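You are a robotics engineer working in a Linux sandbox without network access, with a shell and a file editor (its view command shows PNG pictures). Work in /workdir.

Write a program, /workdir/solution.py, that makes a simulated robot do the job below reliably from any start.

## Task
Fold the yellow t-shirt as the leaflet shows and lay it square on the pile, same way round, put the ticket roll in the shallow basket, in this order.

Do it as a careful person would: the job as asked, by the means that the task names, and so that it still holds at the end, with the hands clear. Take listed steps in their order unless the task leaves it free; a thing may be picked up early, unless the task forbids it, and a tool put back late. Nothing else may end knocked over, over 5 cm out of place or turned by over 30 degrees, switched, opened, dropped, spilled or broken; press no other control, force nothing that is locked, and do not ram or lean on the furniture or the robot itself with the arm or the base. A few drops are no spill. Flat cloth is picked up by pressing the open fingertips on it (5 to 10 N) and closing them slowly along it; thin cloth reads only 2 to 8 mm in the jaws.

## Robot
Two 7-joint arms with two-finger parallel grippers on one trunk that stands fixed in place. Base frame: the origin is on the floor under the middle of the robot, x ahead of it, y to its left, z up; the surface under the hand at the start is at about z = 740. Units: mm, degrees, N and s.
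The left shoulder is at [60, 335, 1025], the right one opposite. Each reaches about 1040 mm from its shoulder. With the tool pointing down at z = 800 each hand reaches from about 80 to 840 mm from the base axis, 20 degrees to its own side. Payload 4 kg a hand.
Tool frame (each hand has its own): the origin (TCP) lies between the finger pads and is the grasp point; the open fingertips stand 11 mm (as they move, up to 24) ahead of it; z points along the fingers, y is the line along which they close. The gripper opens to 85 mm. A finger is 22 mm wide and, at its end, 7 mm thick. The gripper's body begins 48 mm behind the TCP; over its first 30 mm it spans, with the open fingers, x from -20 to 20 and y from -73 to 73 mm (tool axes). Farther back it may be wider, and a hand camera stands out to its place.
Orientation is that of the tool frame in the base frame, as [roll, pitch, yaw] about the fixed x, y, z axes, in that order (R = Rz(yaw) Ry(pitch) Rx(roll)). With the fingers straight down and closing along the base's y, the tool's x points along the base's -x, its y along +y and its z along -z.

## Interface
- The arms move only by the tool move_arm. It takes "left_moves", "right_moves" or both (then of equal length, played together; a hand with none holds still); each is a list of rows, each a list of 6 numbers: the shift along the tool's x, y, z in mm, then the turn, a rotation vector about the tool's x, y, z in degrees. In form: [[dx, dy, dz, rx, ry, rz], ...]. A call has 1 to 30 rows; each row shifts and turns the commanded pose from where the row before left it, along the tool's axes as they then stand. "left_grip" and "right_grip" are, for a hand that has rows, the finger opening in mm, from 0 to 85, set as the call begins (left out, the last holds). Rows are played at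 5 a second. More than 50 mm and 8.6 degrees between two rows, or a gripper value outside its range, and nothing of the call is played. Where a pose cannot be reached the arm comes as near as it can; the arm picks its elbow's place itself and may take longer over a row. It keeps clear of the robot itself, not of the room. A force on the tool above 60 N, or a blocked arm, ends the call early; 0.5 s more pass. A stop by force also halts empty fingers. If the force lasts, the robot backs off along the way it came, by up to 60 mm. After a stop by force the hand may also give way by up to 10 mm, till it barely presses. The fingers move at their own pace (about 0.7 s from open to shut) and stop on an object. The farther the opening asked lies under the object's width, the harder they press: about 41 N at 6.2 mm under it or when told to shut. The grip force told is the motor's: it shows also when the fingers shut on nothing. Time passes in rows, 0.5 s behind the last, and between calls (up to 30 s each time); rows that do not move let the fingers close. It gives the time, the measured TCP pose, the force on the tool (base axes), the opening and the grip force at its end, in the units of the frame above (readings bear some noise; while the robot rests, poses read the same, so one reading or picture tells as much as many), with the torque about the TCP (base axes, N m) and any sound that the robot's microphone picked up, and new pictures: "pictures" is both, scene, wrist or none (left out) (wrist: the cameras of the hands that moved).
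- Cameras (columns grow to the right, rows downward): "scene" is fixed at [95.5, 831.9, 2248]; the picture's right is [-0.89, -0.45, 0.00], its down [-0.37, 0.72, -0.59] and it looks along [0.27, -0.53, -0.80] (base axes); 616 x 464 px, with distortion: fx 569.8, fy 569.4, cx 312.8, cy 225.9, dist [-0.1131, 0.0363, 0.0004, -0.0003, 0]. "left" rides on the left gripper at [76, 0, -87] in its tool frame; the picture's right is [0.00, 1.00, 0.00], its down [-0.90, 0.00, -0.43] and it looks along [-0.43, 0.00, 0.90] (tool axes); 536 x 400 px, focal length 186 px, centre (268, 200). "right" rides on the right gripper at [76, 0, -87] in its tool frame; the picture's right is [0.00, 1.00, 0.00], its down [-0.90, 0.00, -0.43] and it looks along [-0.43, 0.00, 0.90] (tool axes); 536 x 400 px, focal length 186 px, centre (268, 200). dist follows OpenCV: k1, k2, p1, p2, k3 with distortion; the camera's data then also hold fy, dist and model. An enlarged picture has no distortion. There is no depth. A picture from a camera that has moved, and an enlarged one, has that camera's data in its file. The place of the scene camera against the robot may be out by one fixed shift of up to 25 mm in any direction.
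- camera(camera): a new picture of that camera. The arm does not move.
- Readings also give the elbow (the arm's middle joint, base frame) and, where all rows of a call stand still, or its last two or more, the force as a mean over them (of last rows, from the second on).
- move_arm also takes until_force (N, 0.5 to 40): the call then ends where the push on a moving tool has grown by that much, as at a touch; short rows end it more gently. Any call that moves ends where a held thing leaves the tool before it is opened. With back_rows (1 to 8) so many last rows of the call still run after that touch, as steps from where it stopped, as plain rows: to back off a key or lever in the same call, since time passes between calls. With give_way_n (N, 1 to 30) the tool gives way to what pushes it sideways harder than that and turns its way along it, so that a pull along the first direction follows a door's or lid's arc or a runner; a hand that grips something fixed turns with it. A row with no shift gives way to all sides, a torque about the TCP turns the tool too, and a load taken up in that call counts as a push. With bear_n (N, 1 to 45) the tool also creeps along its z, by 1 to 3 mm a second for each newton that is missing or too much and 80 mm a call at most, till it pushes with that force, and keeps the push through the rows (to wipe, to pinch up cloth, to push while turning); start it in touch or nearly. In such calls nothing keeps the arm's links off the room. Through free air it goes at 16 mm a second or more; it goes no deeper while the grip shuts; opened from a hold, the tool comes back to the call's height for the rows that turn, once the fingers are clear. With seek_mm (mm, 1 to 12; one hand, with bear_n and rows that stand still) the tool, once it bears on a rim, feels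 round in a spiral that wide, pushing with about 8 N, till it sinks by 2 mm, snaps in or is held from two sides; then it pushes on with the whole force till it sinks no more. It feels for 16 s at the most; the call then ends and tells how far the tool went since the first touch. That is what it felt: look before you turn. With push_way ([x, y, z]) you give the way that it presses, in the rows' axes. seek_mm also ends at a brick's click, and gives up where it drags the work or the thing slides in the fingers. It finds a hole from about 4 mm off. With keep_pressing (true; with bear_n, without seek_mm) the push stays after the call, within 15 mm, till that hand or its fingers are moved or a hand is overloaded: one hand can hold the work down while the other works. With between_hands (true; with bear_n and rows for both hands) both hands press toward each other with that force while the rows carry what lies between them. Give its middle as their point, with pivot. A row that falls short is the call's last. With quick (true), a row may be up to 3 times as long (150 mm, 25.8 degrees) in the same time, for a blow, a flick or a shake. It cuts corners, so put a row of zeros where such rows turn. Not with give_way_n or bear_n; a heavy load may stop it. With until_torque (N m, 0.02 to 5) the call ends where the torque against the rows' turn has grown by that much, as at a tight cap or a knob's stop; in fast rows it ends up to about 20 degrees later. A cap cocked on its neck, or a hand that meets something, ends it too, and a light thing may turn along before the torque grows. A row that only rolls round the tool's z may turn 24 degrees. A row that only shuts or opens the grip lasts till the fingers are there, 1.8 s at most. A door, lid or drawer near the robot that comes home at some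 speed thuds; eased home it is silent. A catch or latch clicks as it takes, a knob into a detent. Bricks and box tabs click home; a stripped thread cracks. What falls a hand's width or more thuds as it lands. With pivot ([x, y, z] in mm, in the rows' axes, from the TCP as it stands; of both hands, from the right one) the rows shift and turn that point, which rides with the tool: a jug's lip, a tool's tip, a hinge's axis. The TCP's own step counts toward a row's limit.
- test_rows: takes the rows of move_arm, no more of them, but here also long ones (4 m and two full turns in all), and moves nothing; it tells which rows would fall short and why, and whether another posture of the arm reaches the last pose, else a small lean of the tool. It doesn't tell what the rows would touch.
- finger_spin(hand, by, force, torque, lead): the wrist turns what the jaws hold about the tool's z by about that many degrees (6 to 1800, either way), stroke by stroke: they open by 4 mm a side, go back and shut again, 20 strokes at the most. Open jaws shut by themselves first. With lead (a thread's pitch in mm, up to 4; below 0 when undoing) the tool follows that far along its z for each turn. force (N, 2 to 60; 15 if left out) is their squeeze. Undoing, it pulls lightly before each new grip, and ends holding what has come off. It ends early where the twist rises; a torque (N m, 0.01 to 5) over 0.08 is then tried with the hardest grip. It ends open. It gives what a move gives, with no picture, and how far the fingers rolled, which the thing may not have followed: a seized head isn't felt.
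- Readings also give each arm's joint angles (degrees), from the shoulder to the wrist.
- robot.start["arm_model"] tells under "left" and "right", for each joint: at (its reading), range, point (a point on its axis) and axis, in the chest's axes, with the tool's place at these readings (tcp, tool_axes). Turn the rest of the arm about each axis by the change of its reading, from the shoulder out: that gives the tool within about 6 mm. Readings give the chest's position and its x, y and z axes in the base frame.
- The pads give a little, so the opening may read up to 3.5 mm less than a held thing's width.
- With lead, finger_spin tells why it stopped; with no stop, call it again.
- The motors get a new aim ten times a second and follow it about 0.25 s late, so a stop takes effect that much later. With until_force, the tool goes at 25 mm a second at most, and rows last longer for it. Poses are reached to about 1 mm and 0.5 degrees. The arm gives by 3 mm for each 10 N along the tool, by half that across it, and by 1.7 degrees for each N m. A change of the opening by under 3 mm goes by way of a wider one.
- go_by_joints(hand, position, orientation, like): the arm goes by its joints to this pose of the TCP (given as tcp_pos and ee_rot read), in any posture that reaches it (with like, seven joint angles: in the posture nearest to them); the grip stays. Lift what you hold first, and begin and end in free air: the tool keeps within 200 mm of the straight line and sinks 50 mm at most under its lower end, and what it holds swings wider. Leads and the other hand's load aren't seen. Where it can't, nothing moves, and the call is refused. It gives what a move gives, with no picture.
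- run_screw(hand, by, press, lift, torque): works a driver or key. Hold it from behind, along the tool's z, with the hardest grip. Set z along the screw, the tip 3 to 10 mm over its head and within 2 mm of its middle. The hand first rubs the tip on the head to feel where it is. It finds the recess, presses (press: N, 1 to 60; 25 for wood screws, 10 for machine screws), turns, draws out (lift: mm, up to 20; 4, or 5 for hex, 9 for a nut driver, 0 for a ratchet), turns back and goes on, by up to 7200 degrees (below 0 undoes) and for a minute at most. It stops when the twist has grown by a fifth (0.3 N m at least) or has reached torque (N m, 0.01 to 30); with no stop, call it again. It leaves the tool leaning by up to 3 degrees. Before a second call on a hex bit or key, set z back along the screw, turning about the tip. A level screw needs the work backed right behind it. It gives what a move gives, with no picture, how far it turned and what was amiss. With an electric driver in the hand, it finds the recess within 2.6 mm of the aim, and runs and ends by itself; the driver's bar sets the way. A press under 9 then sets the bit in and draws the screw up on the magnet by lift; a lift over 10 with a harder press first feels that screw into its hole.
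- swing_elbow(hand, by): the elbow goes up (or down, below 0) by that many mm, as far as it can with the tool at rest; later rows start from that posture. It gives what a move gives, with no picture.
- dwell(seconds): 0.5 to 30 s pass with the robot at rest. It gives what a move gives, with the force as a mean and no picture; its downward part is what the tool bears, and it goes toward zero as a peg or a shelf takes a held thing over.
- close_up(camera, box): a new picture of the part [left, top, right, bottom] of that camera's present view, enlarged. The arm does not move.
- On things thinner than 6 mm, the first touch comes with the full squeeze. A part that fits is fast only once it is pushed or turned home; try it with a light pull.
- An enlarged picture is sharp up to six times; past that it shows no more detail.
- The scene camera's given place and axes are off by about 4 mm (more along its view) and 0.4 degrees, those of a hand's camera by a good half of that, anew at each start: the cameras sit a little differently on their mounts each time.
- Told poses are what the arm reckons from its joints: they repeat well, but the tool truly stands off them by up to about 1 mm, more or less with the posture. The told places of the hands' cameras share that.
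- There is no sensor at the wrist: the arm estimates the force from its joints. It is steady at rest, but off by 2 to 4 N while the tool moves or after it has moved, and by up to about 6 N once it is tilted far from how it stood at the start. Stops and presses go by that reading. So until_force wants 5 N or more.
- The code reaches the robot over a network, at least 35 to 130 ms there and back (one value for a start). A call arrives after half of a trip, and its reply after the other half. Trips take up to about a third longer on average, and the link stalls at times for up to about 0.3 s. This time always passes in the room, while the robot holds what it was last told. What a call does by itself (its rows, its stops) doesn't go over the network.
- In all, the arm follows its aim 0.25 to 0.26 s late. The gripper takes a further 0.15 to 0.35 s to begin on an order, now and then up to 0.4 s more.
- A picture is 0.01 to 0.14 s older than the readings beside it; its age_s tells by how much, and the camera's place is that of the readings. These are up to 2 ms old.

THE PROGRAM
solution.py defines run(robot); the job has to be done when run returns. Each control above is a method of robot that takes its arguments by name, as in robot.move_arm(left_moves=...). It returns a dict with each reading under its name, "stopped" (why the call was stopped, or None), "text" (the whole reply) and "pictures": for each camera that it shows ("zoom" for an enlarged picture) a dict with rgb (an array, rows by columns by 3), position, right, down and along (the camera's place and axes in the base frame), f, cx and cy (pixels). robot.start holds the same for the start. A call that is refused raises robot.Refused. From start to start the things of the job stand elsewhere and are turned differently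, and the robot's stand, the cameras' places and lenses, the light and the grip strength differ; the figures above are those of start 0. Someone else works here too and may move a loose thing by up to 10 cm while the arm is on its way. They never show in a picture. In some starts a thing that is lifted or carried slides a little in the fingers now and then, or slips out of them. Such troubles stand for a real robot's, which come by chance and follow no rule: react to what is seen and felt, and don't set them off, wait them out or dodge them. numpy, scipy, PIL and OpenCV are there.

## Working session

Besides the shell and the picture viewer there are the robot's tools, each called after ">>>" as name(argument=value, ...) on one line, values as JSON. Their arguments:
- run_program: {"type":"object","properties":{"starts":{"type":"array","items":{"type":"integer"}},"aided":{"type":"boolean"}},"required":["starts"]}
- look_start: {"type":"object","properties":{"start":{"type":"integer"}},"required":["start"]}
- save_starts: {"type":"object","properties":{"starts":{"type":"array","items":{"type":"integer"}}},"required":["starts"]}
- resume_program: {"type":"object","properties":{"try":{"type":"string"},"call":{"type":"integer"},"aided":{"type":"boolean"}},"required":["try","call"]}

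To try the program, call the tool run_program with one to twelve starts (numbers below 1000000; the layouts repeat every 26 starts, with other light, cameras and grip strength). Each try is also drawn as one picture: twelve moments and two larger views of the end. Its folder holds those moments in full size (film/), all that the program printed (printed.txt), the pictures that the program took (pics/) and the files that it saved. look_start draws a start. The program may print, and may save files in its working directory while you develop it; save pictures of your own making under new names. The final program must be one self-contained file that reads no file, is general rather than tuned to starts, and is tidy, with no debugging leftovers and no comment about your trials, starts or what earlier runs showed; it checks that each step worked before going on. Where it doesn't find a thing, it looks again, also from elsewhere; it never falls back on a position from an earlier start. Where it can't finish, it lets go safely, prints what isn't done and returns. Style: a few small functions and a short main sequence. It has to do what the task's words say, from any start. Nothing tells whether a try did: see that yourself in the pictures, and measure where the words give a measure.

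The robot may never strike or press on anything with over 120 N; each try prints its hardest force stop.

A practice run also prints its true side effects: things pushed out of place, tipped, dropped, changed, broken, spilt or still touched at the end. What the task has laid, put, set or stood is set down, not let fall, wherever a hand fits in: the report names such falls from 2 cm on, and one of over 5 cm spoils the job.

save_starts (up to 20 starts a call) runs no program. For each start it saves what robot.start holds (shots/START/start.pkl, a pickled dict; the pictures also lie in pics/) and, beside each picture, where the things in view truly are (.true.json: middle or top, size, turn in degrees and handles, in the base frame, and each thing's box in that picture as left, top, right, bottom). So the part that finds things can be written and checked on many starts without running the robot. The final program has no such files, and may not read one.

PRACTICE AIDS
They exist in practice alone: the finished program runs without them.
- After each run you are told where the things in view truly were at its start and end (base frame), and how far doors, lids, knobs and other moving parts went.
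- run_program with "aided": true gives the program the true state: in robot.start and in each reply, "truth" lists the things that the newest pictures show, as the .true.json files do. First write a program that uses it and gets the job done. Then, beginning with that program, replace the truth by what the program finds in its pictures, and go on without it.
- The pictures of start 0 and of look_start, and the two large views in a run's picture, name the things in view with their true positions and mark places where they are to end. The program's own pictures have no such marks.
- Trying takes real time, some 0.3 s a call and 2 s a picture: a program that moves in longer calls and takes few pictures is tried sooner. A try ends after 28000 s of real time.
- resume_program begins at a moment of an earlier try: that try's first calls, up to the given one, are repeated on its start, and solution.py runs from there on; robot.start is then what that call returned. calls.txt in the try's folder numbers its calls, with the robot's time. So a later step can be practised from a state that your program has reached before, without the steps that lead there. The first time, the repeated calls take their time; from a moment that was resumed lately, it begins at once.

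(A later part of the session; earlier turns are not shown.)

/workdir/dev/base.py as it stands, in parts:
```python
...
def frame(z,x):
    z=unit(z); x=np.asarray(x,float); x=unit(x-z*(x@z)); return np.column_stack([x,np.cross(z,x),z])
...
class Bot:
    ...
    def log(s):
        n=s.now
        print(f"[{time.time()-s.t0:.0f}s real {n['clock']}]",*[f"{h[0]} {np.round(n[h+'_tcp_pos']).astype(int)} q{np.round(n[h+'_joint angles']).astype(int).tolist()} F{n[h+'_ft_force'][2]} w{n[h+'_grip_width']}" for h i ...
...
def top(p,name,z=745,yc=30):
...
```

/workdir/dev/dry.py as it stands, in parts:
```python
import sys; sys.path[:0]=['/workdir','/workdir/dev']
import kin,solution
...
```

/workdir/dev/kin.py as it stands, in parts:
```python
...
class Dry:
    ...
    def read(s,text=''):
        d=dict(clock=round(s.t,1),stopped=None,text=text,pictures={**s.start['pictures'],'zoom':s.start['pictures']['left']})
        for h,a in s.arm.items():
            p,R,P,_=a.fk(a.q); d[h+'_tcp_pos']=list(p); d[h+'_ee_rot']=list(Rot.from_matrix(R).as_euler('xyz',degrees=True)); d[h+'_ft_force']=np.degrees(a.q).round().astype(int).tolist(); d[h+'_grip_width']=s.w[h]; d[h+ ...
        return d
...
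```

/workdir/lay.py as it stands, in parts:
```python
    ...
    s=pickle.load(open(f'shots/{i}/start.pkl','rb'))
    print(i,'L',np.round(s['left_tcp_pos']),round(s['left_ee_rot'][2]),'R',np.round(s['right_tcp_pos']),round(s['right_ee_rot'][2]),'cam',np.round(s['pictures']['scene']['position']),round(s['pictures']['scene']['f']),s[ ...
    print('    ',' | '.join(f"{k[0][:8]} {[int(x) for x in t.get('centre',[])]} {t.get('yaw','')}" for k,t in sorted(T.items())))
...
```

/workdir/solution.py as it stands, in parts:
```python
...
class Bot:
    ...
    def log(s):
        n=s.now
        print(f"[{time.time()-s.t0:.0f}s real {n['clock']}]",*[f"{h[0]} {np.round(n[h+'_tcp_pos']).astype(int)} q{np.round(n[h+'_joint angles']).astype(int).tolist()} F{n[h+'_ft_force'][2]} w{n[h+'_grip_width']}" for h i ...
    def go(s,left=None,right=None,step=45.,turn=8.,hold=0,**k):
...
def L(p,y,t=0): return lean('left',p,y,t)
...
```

View /workdir/pics/m.png

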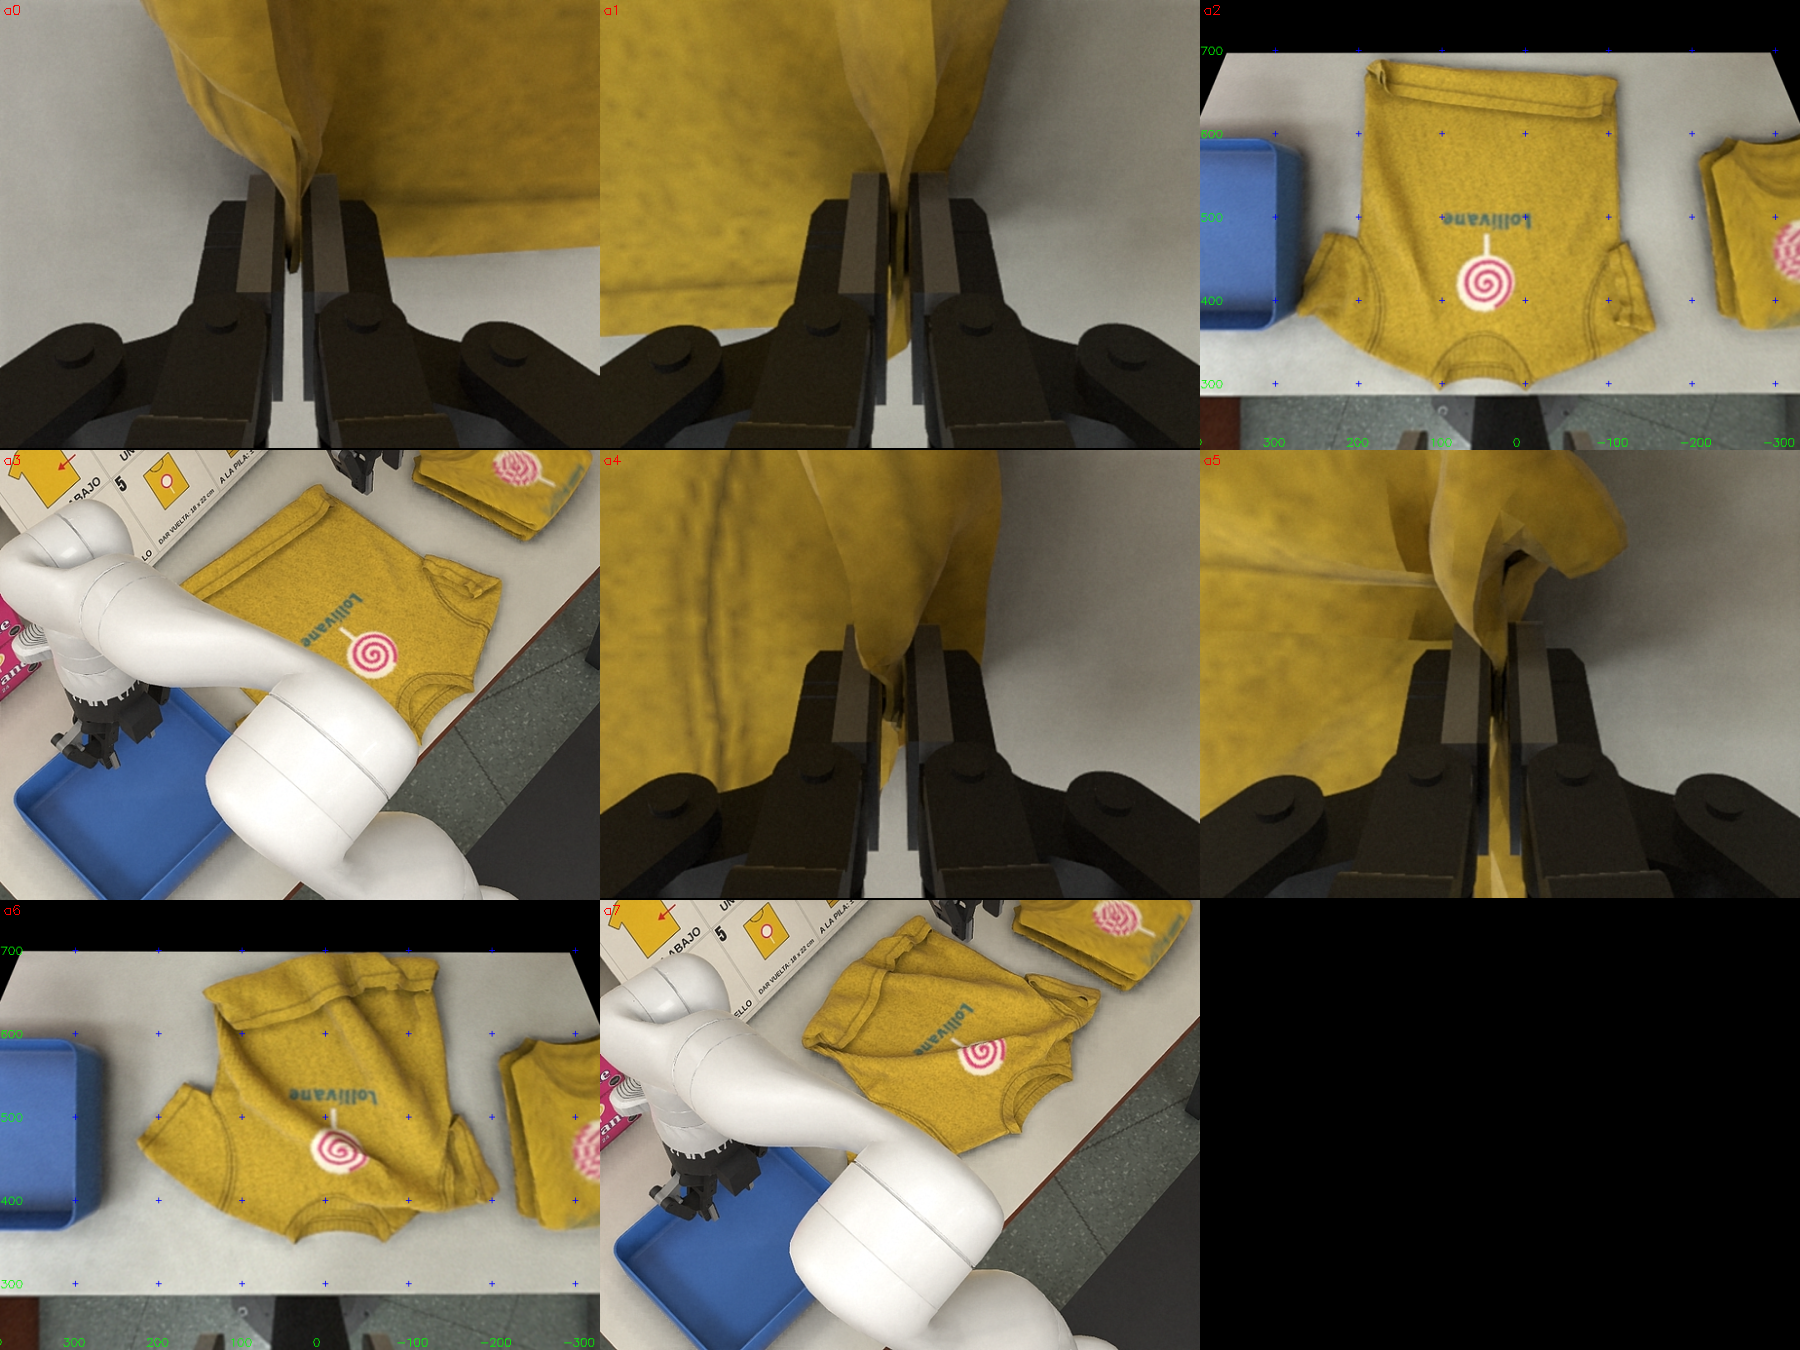

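```bash
mkdir -p /workdir/src; cd /workdir; cat > src/10_head.py <<'E'
"""Fold the yellow t-shirt as the leaflet shows, lay it on the pile, then put the ticket roll in the basket.

Lengths are in mm and angles in degrees. Pictures are redrawn as plans of the table, seen from above.
"""
from itertools import combinations
from types import SimpleNamespace

import cv2
import numpy as np
from scipy import ndimage
from scipy.spatial.transform import Rotation

TABLE = 740.0
HANDS = ("left", "right")
SIDE = {"left": 1, "right": -1}


class Trouble(Exception):
    """The job cannot go on."""


def unit(vector):
    return np.asarray(vector, float) / max(np.linalg.norm(vector), 1e-9)


def heading(angle):
    return np.array([np.cos(np.radians(angle)), np.sin(np.radians(angle))])


def angle_of(vector):
    return np.degrees(np.arctan2(vector[1], vector[0]))


def wrap(angle, period=360):
    return (angle + period / 2) % period - period / 2


def to_table(frame, points):
    """Table coordinates of points given as (along, across) in a frame (x, y, angle)."""
    return frame[:2] + np.asarray(points, float) @ [heading(frame[2]), heading(frame[2] + 90)]


def to_frame(frame, points):
    return (np.asarray(points, float) - frame[:2]) @ np.transpose([heading(frame[2]), heading(frame[2] + 90)])


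E
cat > src/30_plan.py <<'E'
# ---------------------------------------------------------------- plans of the table

CELL = 2.0
ORIGIN = np.array([150.0, -1000.0])
GRID = ORIGIN + CELL * np.stack(np.meshgrid(np.arange(450), np.arange(1000)), -1)
FINGERS_IN_VIEW = 0.13


def project(picture, points):
    """Pixel columns and rows of points; -1 for those behind the camera or behind the fingers."""
    axes = np.transpose([picture["right"], picture["down"], picture["along"]])
    x, y, depth = np.moveaxis((points - picture["position"]) @ axes, -1, 0)
    seen = (depth > 1) & (y < FINGERS_IN_VIEW * depth)
    scale = picture["f"] / np.maximum(depth, 1)
    return np.where(seen, [x * scale + picture["cx"] - 0.5, y * scale + picture["cy"] - 0.5], -1).astype(np.float32)


def plan(picture, height):
    """The picture redrawn on the level plane at this height over the table, sorted by colour."""
    points = np.dstack([GRID, np.full(GRID.shape[:2], TABLE + height)])
    smooth = cv2.GaussianBlur(np.ascontiguousarray(picture["rgb"]), (0, 0), 0.7)
    columns, rows = project(picture, points)
    seen = (columns >= 0) & (columns <= smooth.shape[1] - 1) & (rows >= 0) & (rows <= smooth.shape[0] - 1)
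    rgb = cv2.remap(smooth, columns, rows, cv2.INTER_LINEAR) * seen[..., None]
    red, green, blue = np.moveaxis(rgb.astype(np.float32), -1, 0)
    return SimpleNamespace(
        rgb=rgb, seen=seen,
        yellow=(blue < 0.62 * green - 2) & (green > 0.58 * red) & (red > 0.9 * green),
        blue=(blue > 1.3 * red + 4) & (blue > 1.15 * green),
        pink=(red > 1.35 * green + 5) & (blue > 0.95 * green) & (green > 0.2 * red))


def cells(points):
    return np.round((np.asarray(points) - ORIGIN) / CELL).astype(np.int32)


def sample(image, points):
    index = np.clip(cells(points), 0, np.array(image.shape[1::-1]) - 1)
    return image[index[..., 1], index[..., 0]]


def draw(polygon):
    return cv2.fillPoly(np.zeros(GRID.shape[:2], np.uint8), [cells(polygon)], 1) > 0


def distance_to(mask):
    return CELL * cv2.distanceTransform((~mask).astype(np.uint8), cv2.DIST_L2, 5)


def grow(mask, by):
    return distance_to(mask) <= by if by >= 0 else distance_to(~mask) > -by


def area(mask):
    return np.count_nonzero(mask) * CELL ** 2


def blobs(mask, least):
    """The patches of a mask with their holes filled, largest first."""
    contours, _ = cv2.findContours(mask.astype(np.uint8), cv2.RETR_EXTERNAL, cv2.CHAIN_APPROX_SIMPLE)
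    large = [c for c in contours if cv2.contourArea(c) * CELL ** 2 >= least]
    return [draw(ORIGIN + CELL * c[:, 0]) for c in sorted(large, key=cv2.contourArea, reverse=True)]


def box_round(mask):
    """The smallest rectangle round a mask: its frame, along the longer side, and its size."""
    centre, size, angle = cv2.minAreaRect(GRID[mask].astype(np.float32))
    return SimpleNamespace(frame=np.array([*centre, wrap(angle + 90 * (size[0] < size[1]), 180)]),
                           size=np.array([max(size), min(size)]) + CELL / 2)


def corners_of(box, margin=0):
    return to_table(box.frame, (box.size / 2 + margin) * [[1, 1], [1, -1], [-1, -1], [-1, 1]])


# ---------------------------------------------------------------- the things on the table

BASKET_SIZE, BASKET_HEIGHT, BASKET_FLOOR = np.array([236, 206]), 60, 4
PILE_SIZE, PILE_HEIGHT = np.array([229, 189]), 42
ROLL_WIDTH, ROLL_HEIGHT = 52, 30
ICON_HEIGHT, ICON_PITCH, ICON_TO_FOOT = 68, 133, 52


def find_basket(picture):
    view = plan(picture, BASKET_HEIGHT)
    for blob in blobs(grow(grow(view.blue | view.yellow, 4), -4), 30000):
        if area(blob & view.blue) > 12000:
            box = box_round(grow(grow(blob & view.blue, -2), 2))
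            if np.all(abs(box.size - BASKET_SIZE - 15) < 35) and area(blob) > 0.8 * box.size.prod():
                return box
    return None


def find_pile(picture):
    """The pile, with its frame pointing from the collar to the fold, as the lollipop's stick does."""
    view = plan(picture, PILE_HEIGHT - 6)
    for blob in blobs(grow(grow(view.yellow, 4), -4), 28000):
        box = box_round(blob)
        if np.all(abs(box.size - PILE_SIZE - 8) < 26) and area(blob & view.pink) > 200:
            printed = grow(blob, -8) & ~view.yellow
            stick = GRID[printed] - GRID[blob & view.pink].mean(0)
            stick = stick[np.linalg.norm(stick, axis=1) > 42].sum(0)
            box.frame[2] += 180 * (stick @ heading(box.frame[2]) <= 0)
            return box
    return None


def find_roll(picture):
    view = plan(picture, ROLL_HEIGHT - 4)
    for blob in blobs(view.pink, 1100):
        box = box_round(blob)
        if 36 < box.size[1] < 64 and box.size[0] < 90 and area(blob & view.pink) > 0.5 * box.size.prod():
            around = view.rgb[grow(blob, 16) & ~grow(blob, 6)].astype(float)
            if around.max(1).min() > 0 and np.mean(around.min(1) > 0.6 * around.max(1)) > 0.5:
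                return box
    return None


def find_leaflet(picture):
    """The frame of the leaflet's foot, pointing into the leaflet, from its lower row of drawings."""
    marks = [GRID[blob].mean(0) for blob in blobs(plan(picture, ICON_HEIGHT).yellow, 1200) if area(blob) < 9000]
    for right, middle, left in combinations(sorted(marks, key=lambda mark: mark[1]), 3):
        if abs(np.linalg.norm(left - right) - 2 * ICON_PITCH) < 20 and np.linalg.norm(left + right - 2 * middle) < 30:
            angle = angle_of(left - right) - 90
            return np.array([*((left + middle + right) / 3 - ICON_TO_FOOT * heading(angle)), angle])
    return None


def find_edge(picture, y):
    """The x of the table's front edge: where the darker floor gives way to the table top."""
    view = plan(picture, 0)
    rows = abs(GRID[:, 0, 1] - y) < 100
    light = np.log(np.median(view.rgb[rows, :, 0], axis=0) + 1.0)
    seen = view.seen[rows].all(0)
    step = (light[4:] - light[:-4]) * (seen[4:] & seen[:-4] & (GRID[0, 4:, 0] < 520))
    edges = np.flatnonzero(step > 0.18)
    return GRID[0, edges[-1], 0] + CELL if len(edges) else None


def find_lobes(cloth):
    """The ends that stick out of a heap, largest first: the middle of each and the way it points."""
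    core = grow(grow(cloth, -45), 45)
    centre = GRID[cloth].mean(0)
    middles = [GRID[lobe].mean(0) for lobe in blobs(cloth & ~grow(core, 5), 150)]
    return [(middle, angle_of(middle - centre)) for middle in middles] + [(centre, 0.0)]


E
cat > dev/t1.py <<'E'
import pickle,glob,time
exec(open('src/10_head.py').read()+open('src/30_plan.py').read())
np.set_printoptions(precision=0,suppress=True)
for f in sorted(glob.glob('runs/008*/survey.pkl')):
    o,T=pickle.load(open(f,'rb')); t=time.time()
    def err(b,n,off=0):
        if b is None: return '-'
        if n not in T: return f'?{b.frame}'
        return f"{np.r_[b.frame[:2]-T[n]['centre'][:2],wrap(b.frame[2]-T[n]['yaw']-off,180 if not off else 360)]}{b.size}"
    print(f[9:17],'B',[err(find_basket(o[i]),'shallow basket') for i in(0,3)],'P',[err(find_pile(o[i]),'folded yellow t-shirt771',270) for i in(1,4)])
    B=find_basket(o[3]); y=B.frame[1]-350; L=find_leaflet(o[8])
    if 'leaflet' in T and L is not None: l=T['leaflet']; L=np.r_[to_frame(np.r_[l['centre'][:2],l['yaw']+90],L[:2]),L[2]-l['yaw']-90]
    v=plan(o[3],20); lo=find_lobes(blobs(v.yellow,5000)[0]); b=T['shallow basket']
    print('    R',[err(find_roll(o[i]),'ticket roll') for i in(1,8)],'L',L,'E',[find_edge(o[i],y) for i in (0,1,5)],[to_frame(np.r_[b['centre'][:2],b['yaw']+90],p) for p,a in lo[:3]],round(time.time()-t,1))
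E
python3 dev/t1.py
```

```text
start0/s B ['[ 2. -1. -1.][244. 207.]', '[ 1. -5. -1.][237. 207.]'] P ['[-2.  6.  0.][214. 182.]', '[-4.  1. -0.][215. 180.]']
    R ['-', '[ -9.   8. -54.][72. 53.]'] L [-109.    1.   -1.] E [None, None, np.float64(286.0)] [array([-14.,  78.]), array([-13., -83.]), array([13., -2.])] 0.9
start17/ B ['[ 5. -2.  1.][237. 206.]', '[ 5. -2.  1.][238. 208.]'] P ['[ 2.  2. -1.][213. 181.]', '[-1.  0. -1.][214. 179.]']
    R ['[-1. -5. 45.][59. 57.]', '[ 0.  4. 45.][57. 55.]'] L [-104.    1.   -1.] E [None, None, np.float64(290.0)] [array([-13.,  83.]), array([ -8., -82.]), array([17.,  2.])] 0.6
start18/ B ['[ 0. -2. -0.][239. 208.]', '[ 0.  1. -0.][240. 209.]'] P ['[ 2.  1. -1.][215. 191.]', '[ 0. -2.  1.][219. 182.]']
    R ['[-4. -2.  1.][71. 56.]', '[ -3.   0. -30.][73. 55.]'] L [-105.   -4.   -0.] E [None, None, None] [array([-17.,  85.]), array([-15., -80.]), array([11.,  3.])] 0.7
start19/ B ['[-2.  2. -0.][236. 205.]', '[-2.  3. -0.][236. 206.]'] P ['-', '[-3.  2.  1.][220. 181.]']
    R ['[ -8.  -1. -51.][70. 53.]', '[-6.  7. 57.][72. 53.]'] L [-106.    3.   -1.] E [None, None, None] [array([-19.,  87.]), array([-17., -77.]), array([9., 5.])] 0.7
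start2/s B ['[-1.  2.  0.][231. 200.]', '[-2.  2.  0.][234. 204.]'] P ['[2. 5. 0.][217. 190.]', '[-0.  3. -0.][219. 183.]']
    R ['[-2.  3. 43.][67. 55.]', '[-0.  4. 16.][74. 55.]'] L [ 721. -134.    3.] E [None, None, np.float64(286.0)] [array([-17.,  88.]), array([-17., -75.]), array([10.,  6.])] 1.0
start21/ B ['[-1. -5.  0.][237. 205.]', '[-1. -3.  0.][238. 208.]'] P ['[-2. -4. -1.][217. 184.]', '[-2. -4.  1.][220. 182.]']
    R ['[ -4.  -4. -66.][61. 55.]', '[-4.  2. 35.][76. 56.]'] L [-107.   -3.   -1.] E [None, None, np.float64(284.0)] [array([-19.,  83.]), array([-19., -82.]), array([9., 0.])] 0.8
start6/s B ['[-2. -4. -0.][232. 205.]', '[ 1. -3.  0.][233. 203.]'] P ['[-4. -2.  0.][213. 180.]', '[-2.  1. -1.][214. 180.]']
    R ['-', '[  0.   5. -45.][71. 55.]'] L [-103.   -5.   -1.] E [np.float64(386.0), np.float64(386.0), None] [array([-15.,  80.]), array([-13., -82.]), array([12., -1.])] 0.7
start8/s B ['[ 5. -4. -1.][231. 203.]', '[ 4. -3. -1.][237. 205.]'] P ['-', '[ 1. -2.  2.][220. 182.]']
    R ['[-4. -3. 57.][63. 53.]', '[-2.  1. 12.][65. 50.]'] L [-104.   -3.   -1.] E [None, None, None] [array([-13.,  83.]), array([-12., -83.]), array([14., -1.])] 0.8
start9/s B ['[3. 6. 0.][248. 206.]', '[1. 1. 1.][236. 206.]'] P ['[2. 6. 1.][213. 183.]', '[0. 2. 2.][216. 178.]']
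    R ['[-1. 11. 83.][74. 55.]', '-'] L [ 743. -188.  -11.] E [None, None, None] [array([-17.,  84.]), array([-13., -78.]), array([12.,  3.])] 0.7
```

```bash
cd /workdir; sed -i 's/68, 133, 52/68, 133, 44/; s/GRID\[0, edges\[-1\], 0\] + CELL if/GRID[0, edges[-1], 0] + 2 * CELL if/; s/np.array(\[229, 189\]), 42/np.array([220, 182]), 42/; s/PILE_SIZE - 8) < 26/PILE_SIZE - 6) < 22/' src/30_plan.py
cat > dev/t2.py <<'E'
import pickle
exec(open('src/10_head.py').read()+open('src/30_plan.py').read())
for i in range(26):
    s=pickle.load(open(f'shots/{i}/start.pkl','rb'))['pictures']
    B=find_basket(s['left']); y=B.frame[1]-350 if B else 0
    print(i,[float(find_edge(s[h],y) or 0) for h in HANDS],end='; ')
E
python3 dev/t2.py; python3 -c "
import cv2,numpy as np
a=cv2.imread('runs/009_start53/a2.png')[60:490,80:560]; a=cv2.resize(a,None,fx=1.6,fy=1.6)
b=cv2.imread('/tmp/1_1.png')[20:170,20:170]; c=cv2.imread('runs/006_start53/a2.png')[90:230,300:440]
r=np.vstack([cv2.resize(x,(344,344),interpolation=2) for x in(b,c)])
cv2.imwrite('pics/m.png',np.hstack([a,r]))"
```

```text
0 [284.0, 0.0]; 1 [0.0, 292.0]; 2 [288.0, 286.0]; 3 [0.0, 288.0]; 4 [390.0, 390.0]; 5 [0.0, 336.0]; 6 [386.0, 388.0]; 7 [0.0, 288.0]; 8 [0.0, 288.0]; 9 [292.0, 292.0]; 10 [294.0, 292.0]; 11 [0.0, 288.0]; 12 [386.0, 394.0]; 13 [288.0, 288.0]; 14 [294.0, 286.0]; 15 [234.0, 0.0]; 16 [0.0, 0.0]; 17 [0.0, 292.0]; 18 [286.0, 286.0]; 19 [0.0, 290.0]; 20 [0.0, 336.0]; 21 [0.0, 288.0]; 22 [288.0, 286.0]; 23 [338.0, 340.0]; 24 [0.0, 286.0]; 25 [336.0, 336.0]; 
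```

View /workdir/pics/m.png

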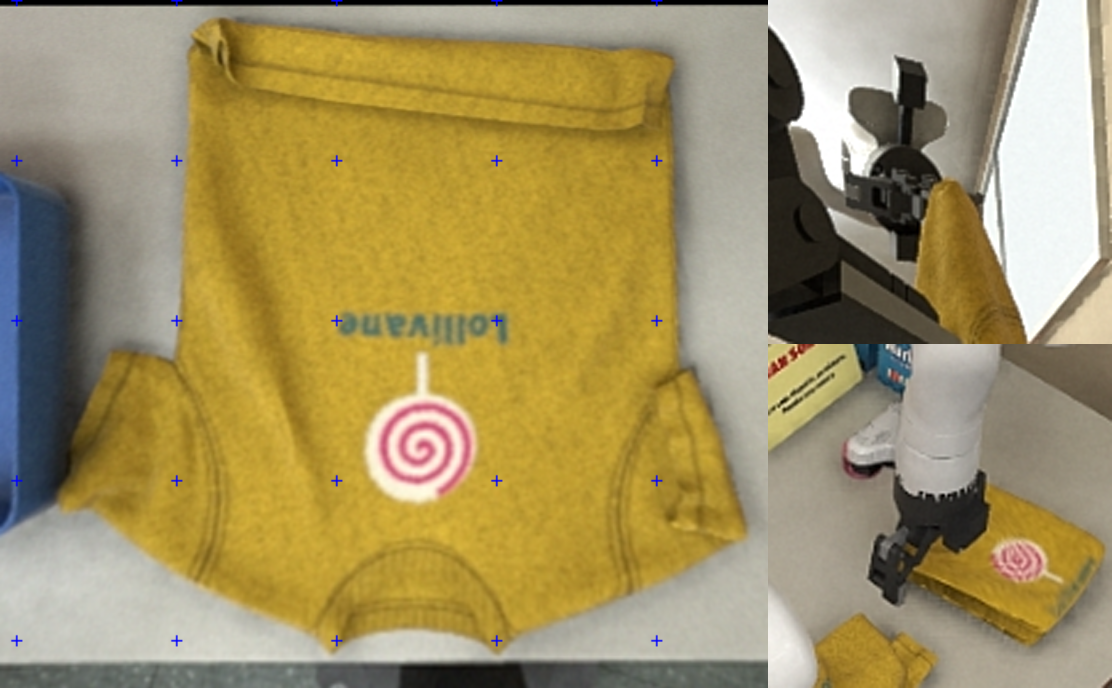

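```bash
cd /workdir; cat > src/20_arms.py <<'E'
# ---------------------------------------------------------------- the arms
# A pose is (x, y, z, yaw, lean x, lean y): the shut fingertips, with z counted from the table,
# the way the camera side faces, and how far the fingers lean from straight down toward x and y.

SHOULDER = {hand: np.array([60, 335 * SIDE[hand], 1025 - TABLE]) for hand in HANDS}
UPPER_ARM, FOREARM, WRIST_TO_TIP, TCP_TO_TIP = 421, 314, 334, 24
LEANS = np.array([(x, y) for x in range(-66, 67, 3) for y in range(-66, 67, 3) if x * x + y * y < 67 ** 2], float)
GIRTH = np.array([22, 50, 55, 48, 48, 48, 30, 38, 45, 45, 45, 52, 50, 50, 50])


def rotation(poses):
    poses = np.asarray(poses, float)
    zero = 0 * poses[..., 3]
    lean = Rotation.from_rotvec(np.stack([poses[..., 5], -poses[..., 4], zero], -1), degrees=True)
    return lean * Rotation.from_euler("xyz", np.stack([zero + 180, zero, poses[..., 3]], -1), degrees=True)


def arm_shape(hand, poses):
    """For each pose, whether the arm reaches it with its elbow up, and points along the arm (see GIRTH)."""
    axes = rotation(poses).as_matrix()
    tip, side, along, shoulder = poses[:, :3], axes[..., 0], axes[..., 2], SHOULDER[hand]
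    wrist = tip - WRIST_TO_TIP * along
    span = np.linalg.norm(wrist - shoulder, axis=1, keepdims=True)
    out = (wrist - shoulder) / span
    up = ([0, 0, 1] - out * out[:, 2:]) / np.sqrt(1.0001 - out[:, 2:] ** 2)
    ahead = (span ** 2 + UPPER_ARM ** 2 - FOREARM ** 2) / (2 * span)
    elbow = shoulder + ahead * out + np.sqrt(np.maximum(UPPER_ARM ** 2 - ahead ** 2, 0)) * up
    forearm = (wrist - elbow) / FOREARM
    bend = np.sum(forearm * along, 1)
    twist = np.sum(forearm * side, 1) / np.sqrt(1.0001 - np.minimum(bend ** 2, 1))
    reached = ((span[:, 0] > 265) & (span[:, 0] < 708) & (bend > -0.28) & (twist > -0.85) & (out[:, 2] < 0.93)
               & (wrist[:, 0] > 110) & (abs(poses[:, 3] - angle_of(out.T)) < 165))
    points = ([tip - back * along for back in (15, 70, 130, 200, 270, WRIST_TO_TIP)]
              + [tip - 115 * along + 75 * side, tip - 185 * along + 55 * side]
              + [wrist + part * (elbow - wrist) for part in (0.25, 0.5, 0.75, 1)]
              + [elbow + part * (shoulder - elbow) for part in (0.2, 0.4, 0.6)])
    return reached, np.stack(points, 1)


def options(hand, tip, yaw, lean=(0, 0), swivel=0, level=False):
    """Reachable poses at a point, the nearest to the wished yaw and lean first, with their cost and arm points.

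    Level poses keep both fingertips at one height, as a pinch needs, and may face either way round.
    """
    turns = np.arange(-swivel, swivel + 1, 15)
    if level:
        rows = [(facing + turn, *tilt * heading(facing + turn), 0.6 * abs(turn) + 0.05 * abs(facing))
                for facing in wrap(yaw, 180) + np.array([-180, 0, 180]) for turn in turns for tilt in range(-54, 55, 3)]
    else:
        rows = np.vstack([np.c_[np.full(len(LEANS), yaw + turn), LEANS, np.full(len(LEANS), abs(turn))] for turn in turns])
    poses = np.c_[np.tile(tip, (len(rows), 1)), np.array(rows)[:, :3]]
    cost = np.array(rows)[:, 3] + np.linalg.norm(poses[:, 4:] - lean, axis=1)
    reached, points = arm_shape(hand, poses)
    order = np.flatnonzero(reached)[np.argsort(cost[reached], kind="stable")]
    if not len(order):
        raise Trouble(f"the {hand} hand cannot reach {np.round(tip)}")
    order = np.r_[order[:15], order[15:400:5]]
    return poses[order], cost[order], points[order]


def choose(choices):
    """One pose for each hand out of its options: the best that keep the arms clear of each other."""
    if len(choices) == 1:
        return {hand: poses[0] for hand, (poses, _, _) in choices.items()}
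    (poses_l, cost_l, points_l), (poses_r, cost_r, points_r) = choices["left"], choices["right"]
    gaps = cdist(points_l.reshape(-1, 3), points_r.reshape(-1, 3)).reshape(len(poses_l), len(GIRTH), len(poses_r), -1)
    gap = (gaps - GIRTH - GIRTH[:, None, None]).min((1, 3))
    left, right = np.unravel_index(np.argmin(cost_l[:, None] + cost_r + 3 * np.maximum(35 - gap, 0)), gap.shape)
    return {"left": poses_l[left], "right": poses_r[right]}


def pose_at(hand, tip, yaw, **wishes):
    return choose({hand: options(hand, tip, yaw, **wishes)})


def shifted(poses, x=0, y=0, z=0):
    return {hand: pose + [x, y, z, 0, 0, 0] for hand, pose in poses.items()}


class Arms:
    """Moves the hands through poses and takes pictures with their cameras."""

    def __init__(self, robot):
        self.robot, self.reply = robot, robot.start
        self.pose = {hand: self.measured(hand) for hand in HANDS}

    def measured(self, hand):
        turn = Rotation.from_euler("xyz", self.reply[hand + "_ee_rot"], degrees=True)
        along = turn.apply([0, 0, 1])
        tip = np.array(self.reply[hand + "_tcp_pos"]) + TCP_TO_TIP * along - [0, 0, TABLE]
        pose = np.array([*tip, 0, *unit(along[:2]) * np.degrees(np.arccos(np.clip(-along[2], -1, 1)))])
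        yaw = -angle_of((rotation(pose).inv() * turn).apply([1, 0, 0]))
        wound = angle_of(tip - SHOULDER[hand]) - SIDE[hand] * self.reply[hand + "_joint angles"][6]
        pose[3] = wound + wrap(yaw - wound)
        return pose

    def width(self, hand):
        return self.reply[hand + "_grip_width"]

    def move(self, *stops, step=45, **settings):
        """Go in straight lines through the stops, each {hand: pose}. False if the hands did not get there."""
        path = {hand: [self.pose[hand]] for hand in HANDS if any(hand in stop for stop in stops)}
        for stop in stops:
            change = {hand: stop.get(hand, poses[-1]) - poses[-1] for hand, poses in path.items()}
            count = max(int(max(np.linalg.norm(c[:3]) / step, np.linalg.norm(c[3:]) / 7.4)) + 1 for c in change.values())
            for hand, poses in path.items():
                poses += [poses[-1] + change[hand] * (i + 1) / count for i in range(count)]
        rows = {hand: self.rows(np.array(poses)) for hand, poses in path.items()}
        for first in range(0, max(map(len, rows.values())), 30):
            self.reply = self.robot.move_arm(**{f"{hand}_moves": rows[hand][first:first + 30] for hand in rows}, **settings)
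            self.pose.update({hand: poses[:first + 31][-1] for hand, poses in path.items()})
            if self.reply["stopped"] or any(abs(self.measured(hand) - self.pose[hand]).max() > 12 for hand in path) \
                    or "out of reach" in self.reply["text"]:
                self.pose.update({hand: self.measured(hand) for hand in path})
                return False
        return True

    @staticmethod
    def rows(poses):
        turns = rotation(poses)
        steps = np.diff(poses[:, :3] - turns.apply([0, 0, TCP_TO_TIP]), axis=0)
        return np.c_[turns[:-1].inv().apply(steps), (turns[:-1].inv() * turns[1:]).as_rotvec(degrees=True)].tolist()

    def grip(self, hands, width, rows=5):
        creep = [shifted({hand: self.pose[hand] for hand in hands}, z=0.02 * (i + 1)) for i in range(rows)]
        return self.move(*creep, **{hand + "_grip": float(width) for hand in hands})

    def picture(self, hand, region=None):
        """A picture from a hand's camera, enlarged to the given points of the table if there are any."""
        if region is None:
            return self.robot.camera(camera=hand)["pictures"][hand]
        first = self.robot.start["pictures"][hand]
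        began = Rotation.from_euler("xyz", self.robot.start[hand + "_ee_rot"], degrees=True)
        turn = rotation(self.pose[hand])
        in_tool = turn.inv().apply(np.c_[region, np.zeros(len(region))] - self.pose[hand][:3]) + [0, 0, TCP_TO_TIP]
        rays = began.apply(in_tool) + self.robot.start[hand + "_tcp_pos"] - first["position"]
        pixels = rays @ np.transpose([first["right"], first["down"]]) / np.maximum(rays @ first["along"], 1)[:, None]
        pixels = np.clip(pixels * first["f"] + [first["cx"], first["cy"]], 0, [first["rgb"].shape[1], 228])
        box = [int(value) for value in (*pixels.min(0), *pixels.max(0))]
        return self.robot.close_up(camera=hand, box=box)["pictures"]["zoom"]


E
sed -i 's/^from scipy import ndimage/from scipy.spatial.distance import cdist/' src/10_head.py
cat > src/40_shirt.py <<'E'
# ---------------------------------------------------------------- the shirt's shape
# Points of the shirt are (along, across), from the middle of the collar toward the hem.

LENGTH, HALF_BODY = 424, 153
HALF_OUTLINE = np.array([(15, 0), (11, 32), (0, 55), (44, 138), (106, 230), (188, 190), (182, 152), (LENGTH, HALF_BODY)])
CORNERS = np.vstack([HALF_OUTLINE, HALF_OUTLINE[::-1] * [1, -1]])
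OUTLINE = np.vstack([np.linspace(a, b, int(np.linalg.norm(b - a) // 18) + 1, endpoint=False)
                     for a, b in zip(CORNERS, CORNERS[1:])])
MIDDLE = np.array([210.0, 0.0])
NO_CREASE = (0, 400)


def beyond(crease, points):
    """How far points lie past a crease (angle of its normal, distance from the shirt's middle)."""
    return ((np.asarray(points) - MIDDLE) @ heading(crease[0]) - crease[1])[..., None]


def creased(crease, points):
    return points - 2 * np.maximum(beyond(crease, points), 0) * heading(crease[0])


def layers(crease):
    """The outlines of the main part and of the flap of a shirt that is doubled over at a crease."""
    past, normal = beyond(crease, OUTLINE), heading(crease[0])
    return np.array([OUTLINE - np.maximum(past, 0) * normal, OUTLINE - (past + np.maximum(past, 0)) * normal])


class Silhouette:
    """Fits lies of the shirt to the cloth seen. A lie is (x, y, angle, crease angle, crease distance)."""

    def __init__(self, cloth, known):
        self.points = GRID[cloth]
        low = np.maximum(cells(self.points.min(0) - 120), 0)
        high = cells(self.points.max(0) + 120)
        window = np.s_[low[1]:high[1]:2, low[0]:high[0]:2]
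        self.origin = GRID[low[1], low[0]]
        self.cloth = np.ascontiguousarray(cloth[window], np.uint8)
        self.bare = np.ascontiguousarray((known & ~cloth)[window], np.uint8)
        self.count = cv2.countNonZero(self.cloth)

    def match(self, lie):
        drawn = np.zeros_like(self.cloth)
        for layer in ((to_table(lie[:3], layers(lie[3:])) - self.origin) * (8 / CELL)).astype(np.int32):
            cv2.fillPoly(drawn, [layer], 1, shift=4)
        covered, wrong = cv2.countNonZero(drawn & self.cloth), cv2.countNonZero(drawn & self.bare)
        return covered / (self.count + 0.85 * wrong + 0.15 * (cv2.countNonZero(drawn) - covered))

    def refine(self, lie, free=5):
        """Climb to the best match, changing the first `free` numbers of the lie."""
        lie, best = np.array(lie, float), self.match(np.array(lie, float))
        for size in (16, 8, 4, 2, 1):
            improved = True
            while improved:
                improved = False
                for change in np.vstack([np.eye(5)[:free], -np.eye(5)[:free]]) * size * [1, 1, 0.3, 0.3, 1]:
                    trial = lie + change
                    trial[:2] += MIDDLE[0] * (heading(lie[2]) - heading(trial[2]))
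                    if (score := self.match(trial)) > best:
                        lie, best, improved = trial, score, True
        return best, lie

    def best_of(self, guesses, count, free):
        ranked = sorted(guesses, key=self.match, reverse=True)
        return max((self.refine(lie, free) for lie in ranked[:count]), key=lambda fit: fit[0])

    def fit_open(self):
        centre = self.points.mean(0)
        return self.best_of([np.r_[centre - MIDDLE[0] * heading(a), a, NO_CREASE] for a in range(-180, 180, 10)], 4, 3)

    def fit_creased(self):
        """The best lie with one crease, which is sought along the longest straight sides of the cloth."""
        hull = cv2.approxPolyDP(cv2.convexHull(self.points.astype(np.float32)), 14, True)[:, 0]
        sides = sorted(zip(hull, np.roll(hull, -1, 0)), key=lambda side: -np.linalg.norm(side[1] - side[0]))
        guesses = []
        for outward in [angle_of(b - a) - 90 for a, b in sides[:3]]:
            seen = to_frame(np.r_[0, 0, outward], hull)
            for crease in [(angle, distance) for angle in range(0, 360, 6) for distance in range(0, 200, 15)]:
                shape = to_frame(np.r_[0, 0, crease[0]], np.vstack(layers(crease)))
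                shape = shape[np.r_[beyond(crease, OUTLINE) <= 0, beyond(crease, OUTLINE) > 0][:, 0]]
                if np.all(abs(np.ptp(shape, axis=0) - np.ptp(seen, axis=0)) < [45, 90]):
                    offset = [seen[:, 0].max() - shape[:, 0].max(),
                              (seen[:, 1].max() + seen[:, 1].min() - shape[:, 1].max() - shape[:, 1].min()) / 2]
                    guesses.append(np.r_[to_table(np.r_[0, 0, outward], offset), outward - crease[0], crease])
        return self.best_of(guesses, 10, 5) if guesses else (0, None)


def lies_alone(lie, point, margin):
    """Whether no other part of the shirt is over or under this point of it."""
    other = layers(lie[3:])[0 if beyond(lie[3:], point) > 0 else 1].astype(np.float32)
    return cv2.contourArea(other) < 500 or cv2.pointPolygonTest(other, tuple(creased(lie[3:], point)), True) < -margin


E
cat > src/50_site.py <<'E'
# ---------------------------------------------------------------- looking round

VIEW_HEIGHT = 350


def hover(hand, place, height=VIEW_HEIGHT, ahead=0):
    """The pose from which a hand's camera looks down on a place."""
    return pose_at(hand, [place[0] - 65, place[1], height], 0, lean=(ahead, 0))


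def search(arms, hand, find, name, near):
    """Look for a thing from over a place, then from elsewhere until it shows."""
    for x, y, ahead in [(0, 0, 6), (60, 0, 25), (0, 220, 10), (0, -220, 10), (60, 220, 30), (60, -220, 30), (0, 400 * SIDE[hand], 10)]:
        arms.move(hover(hand, np.add(near, [x, y]), ahead=ahead), **{hand + "_grip": 85})
        if (found := find(arms.picture(hand))) is not None:
            return found
    raise Trouble(f"the {name} was not found")


def locate(arms, hand, find, name, box):
    """Measure a thing from straight above, following it if it is no longer where it was."""
    for _ in range(4):
        place = box.frame[:2]
        arms.move(hover(hand, place, 290), **{hand + "_grip": 85})
        picture = arms.picture(hand, place + [[-170, -170], [-170, 170], [170, 170], [170, -170]])
        found = find(picture)
        box = found or search(arms, hand, find, name, place)
        box.picture = picture
        if found and np.linalg.norm(box.frame[:2] - place) < 40:
            break
    return box


class Site:
    """The table as seen: what stands on it, and the free place where the shirt is spread out."""

    def __init__(self, arms):
        near = {hand: np.array([470, 335 * SIDE[hand]]) for hand in HANDS}
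        arms.move({**hover("left", near["left"], ahead=6), **hover("right", near["right"], ahead=6)})
        self.basket = search(arms, "left", find_basket, "basket", near["left"])
        self.pile = locate(arms, "right", find_pile, "pile", search(arms, "right", find_pile, "pile", near["right"]))
        middle = (self.basket.frame[:2] + self.pile.frame[:2]) / 2
        hand = "left" if middle[1] > 0 else "right"
        self.edge = search(arms, hand, lambda picture: find_edge(picture, middle[1]), "table's edge", middle - [50, 0])
        self.leaflet = search(arms, hand, find_leaflet, "leaflet", middle + [90, 0])
        self.roll = find_roll(arms.picture(hand))
        self.update()

    def update(self):
        self.behind = to_frame(self.leaflet, GRID)[..., 0] > 0
        taken = self.behind | (GRID[..., 1] > self.basket.frame[1]) | (GRID[..., 1] < self.pile.frame[1])
        for thing in filter(None, (self.basket, self.pile, self.roll)):
            taken |= draw(corners_of(thing))
        self.room = distance_to(taken) - distance_to(~taken)
        self.spread = min(self.placings(range(-90, 100, 6), range(-24, 25, 4)), key=self.crowding)
        self.centre = to_table(self.spread, MIDDLE)

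    def placings(self, depths, angles):
        return [np.array([self.edge + depth, y, angle]) for depth in depths for angle in angles
                for y in np.arange(self.pile.frame[1] + 220, self.basket.frame[1] - 220, 10)]

    def crowding(self, frame):
        """How badly the shirt would lie in this frame: against things, over the edge or far to one side."""
        outline = to_table(frame, OUTLINE)
        hem = to_table(frame, [(LENGTH, HALF_BODY), (LENGTH, -HALF_BODY)])
        return (np.sum(np.maximum(22 - sample(self.room, outline), 0) ** 2)
                + 8 * np.sum(np.maximum(35 - sample(self.room, hem), 0) ** 2)
                + 0.4 * np.sum(np.maximum(self.edge + 15 - outline[:, 0], 0) ** 2)
                + 6 * frame[2] ** 2 + 2 * abs(frame[1]) + frame[0])

    def can_pinch(self, point, room=20):
        return point[0] > self.edge + 12 and sample(self.room, point) > room

    def look(self, arms):
        """The shirt on the table as both hands' cameras see it."""
        over = {hand: hover(hand, self.centre + [0, 170 * SIDE[hand]])[hand] for hand in HANDS}
        arms.move(over, left_grip=85, right_grip=85)
        region = [(x, self.centre[1] + y) for x in (self.edge - 40, self.centre[0] + 240) for y in (-310, 310)]
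        return self.read([arms.picture(hand, region) for hand in HANDS])

    def read(self, pictures):
        views = [plan(picture, 4) for picture in pictures]
        pile = draw(corners_of(self.pile, 16))
        known = (views[0].seen | views[1].seen) & ~pile & (to_frame(self.leaflet, GRID)[..., 0] < 12)
        cloth = known & np.all([view.yellow | view.pink | ~view.seen for view in views], 0)
        if self.roll:
            cloth &= ~(draw(corners_of(self.roll, 15)) & (views[0].pink | views[1].pink))
        patches = blobs(grow(grow(grow(cloth, -3), 9), -6), 8000)
        if not patches:
            raise Trouble("the shirt is not on the table")
        cloth = max(patches, key=lambda patch: area(patch & (self.room > 0)))
        return SimpleNamespace(cloth=cloth, known=known & (GRID[..., 0] > self.edge), views=views, pictures=pictures,
                               print_shown=max(area(cloth & view.pink) for view in views))


E
cat > src/60_spread.py <<'E'
# ---------------------------------------------------------------- handling cloth

PINCH_WIDTH, PINCH_HEIGHT, THINNEST = 36, -2.0, 1.0


def pinch(arms, spots, width=PINCH_WIDTH, height=PINCH_HEIGHT, swivel=30, lean=(0, 0)):
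    """Pinch cloth on the table at {hand: (point, direction in which the fingers close)}. True if all hands hold it."""
    poses = choose({hand: options(hand, [*point, height], closing + 90, lean, swivel, level=True)
                    for hand, (point, closing) in spots.items()})
    for pose in poses.values():
        pose[2] += 9 * np.sin(np.radians(np.hypot(*pose[4:])))
    arms.move(shifted(poses, z=110), shifted(poses, z=14), shifted(poses, z=5), poses, **{h + "_grip": width for h in spots})
    arms.grip(spots, 0)
    return all(holds(arms, hand) for hand in spots)


def holds(arms, hand):
    return arms.width(hand) > THINNEST


def release(arms, hands, away=(0, 0), width=PINCH_WIDTH):
    arms.grip(hands, width, rows=3)
    poses = {hand: arms.pose[hand] for hand in hands}
    arms.move(shifted(poses, *away, 12), shifted(poses, *away, 100))


def carry(arms, stops, step=45, turn=0, leans=None, **settings):
    """Take what the hands hold through the stops, each {hand: (x, y, z)}. True if they got there with it."""
    poses = [choose({hand: options(hand, tip, np.clip(arms.pose[hand][3] + turn, -150, 150),
                                   leans[i] if leans else (0, -8 * SIDE[hand]), swivel=30) for hand, tip in stop.items()})
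             for i, stop in enumerate(stops)]
    return arms.move(*poses, step=step, **settings) and all(holds(arms, hand) for hand in stops[0])


def line_of(arms):
    """The line between the hands: its middle, its length and the direction square to it, away from the robot."""
    left, right = arms.pose["left"][:2], arms.pose["right"][:2]
    return (left + right) / 2, np.linalg.norm(left - right), wrap(angle_of(left - right) - 90)


def abreast(middle, height, span, facing):
    return {hand: np.r_[middle + SIDE[hand] * span / 2 * heading(facing + 90), height] for hand in HANDS}


def laying(length, run):
    """The way on which hanging cloth is laid out: (distance from the end, height) of the hands."""
    return [(run, length + 25), (0.32 * run, 0.27 * length), (14, 14), (0, 5)]


def lower(arms, site):
    """Set down whatever the hands still hold, in the free middle of the table."""
    for hand in HANDS:
        if arms.width(hand) < 25 and holds(arms, hand) and arms.pose[hand][2] > 50:
            other = HANDS[hand == "left"]
            arms.move(hover(other, site.centre + [0, 330 * SIDE[other]]), **{other + "_grip": 85})
            trail(arms, site, hand)
            return
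    release(arms, HANDS)


# ---------------------------------------------------------------- spreading the shirt out

def take_from_basket(arms, site):
    """Lift the shirt by an end that sticks out of the heap."""
    for attempt in range(5):
        site.basket = locate(arms, "left", find_basket, "basket", site.basket)
        heaps = blobs(plan(site.basket.picture, 20).yellow & draw(corners_of(site.basket, 60)), 4000)
        if not heaps:
            return
        lobes = find_lobes(heaps[0])
        point, outward = lobes[attempt // 2 % len(lobes)]
        point = to_table(site.basket.frame, np.clip(to_frame(site.basket.frame, point), 38 - BASKET_SIZE / 2, BASKET_SIZE / 2 - 38))
        site.update()
        arms.move(hover("right", site.centre + [0, -480]))
        if pinch(arms, {"left": (point, outward + 90)}, width=45, height=BASKET_FLOOR + 6 - 3 * min(attempt, 2)):
            if carry(arms, [{"left": np.r_[point, height]} for height in (250, 500)]):
                trail(arms, site, "left")
                return
        lower(arms, site)
    raise Trouble("the shirt could not be lifted out of the basket")


def free_line(site, length, angles, depths, reach=0):
    """The frame of the line (across the frame) that has the most room, also for cloth lying `reach` beyond it."""
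    points = [(0, length * part) for part in np.linspace(-0.5, 0.5, 15)] + [(reach / 2, -150), (reach / 2, 150), (reach, 0)]

    def crowding(frame):
        line = to_table(frame, points)
        room = np.minimum(sample(site.room, line), line[:, 0] - site.edge + 10)
        return np.sum(np.maximum(50 - room, 0) ** 2) + 0.3 * frame[2] ** 2 + abs(frame[1] - site.centre[1]) + frame[0]
    return min(site.placings(depths, angles), key=crowding)


def trail(arms, site, hand):
    """Lay out what hangs from one hand in a line from left to right."""
    line = free_line(site, 430, range(-45, 46, 5), range(120, 300, 15))
    end = next(end for end in range(215, -1, -5) if site.can_pinch(to_table(line, (0, -end)), 35) or end == 0)
    stops = [{hand: np.r_[to_table(line, (0, back - end)), height + 10]} for back, height in laying(470, end + 215)]
    carry(arms, stops[:1], turn=wrap(line[2] + 90 - arms.pose[hand][3], 180))
    carry(arms, stops[1:])
    release(arms, [hand], width=45)


def pull_taut(arms):
    """Move the raised hands apart until the cloth between them pulls back."""
    middle, span, facing = line_of(arms)
    apart = {hand: arms.pose[hand] + [*SIDE[hand] * heading(facing + 90) * (520 - span) / 2, 0, 0, 0, 0] for hand in HANDS}
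    arms.move(apart, step=5, until_force=5)
    return line_of(arms)[1] - 30


def lift_and_lay(arms, site, spots, length, end, way, stretch=False):
    """Pinch two spots, let `length` of cloth hang and lay it down toward (-1) or away from (1) the robot.

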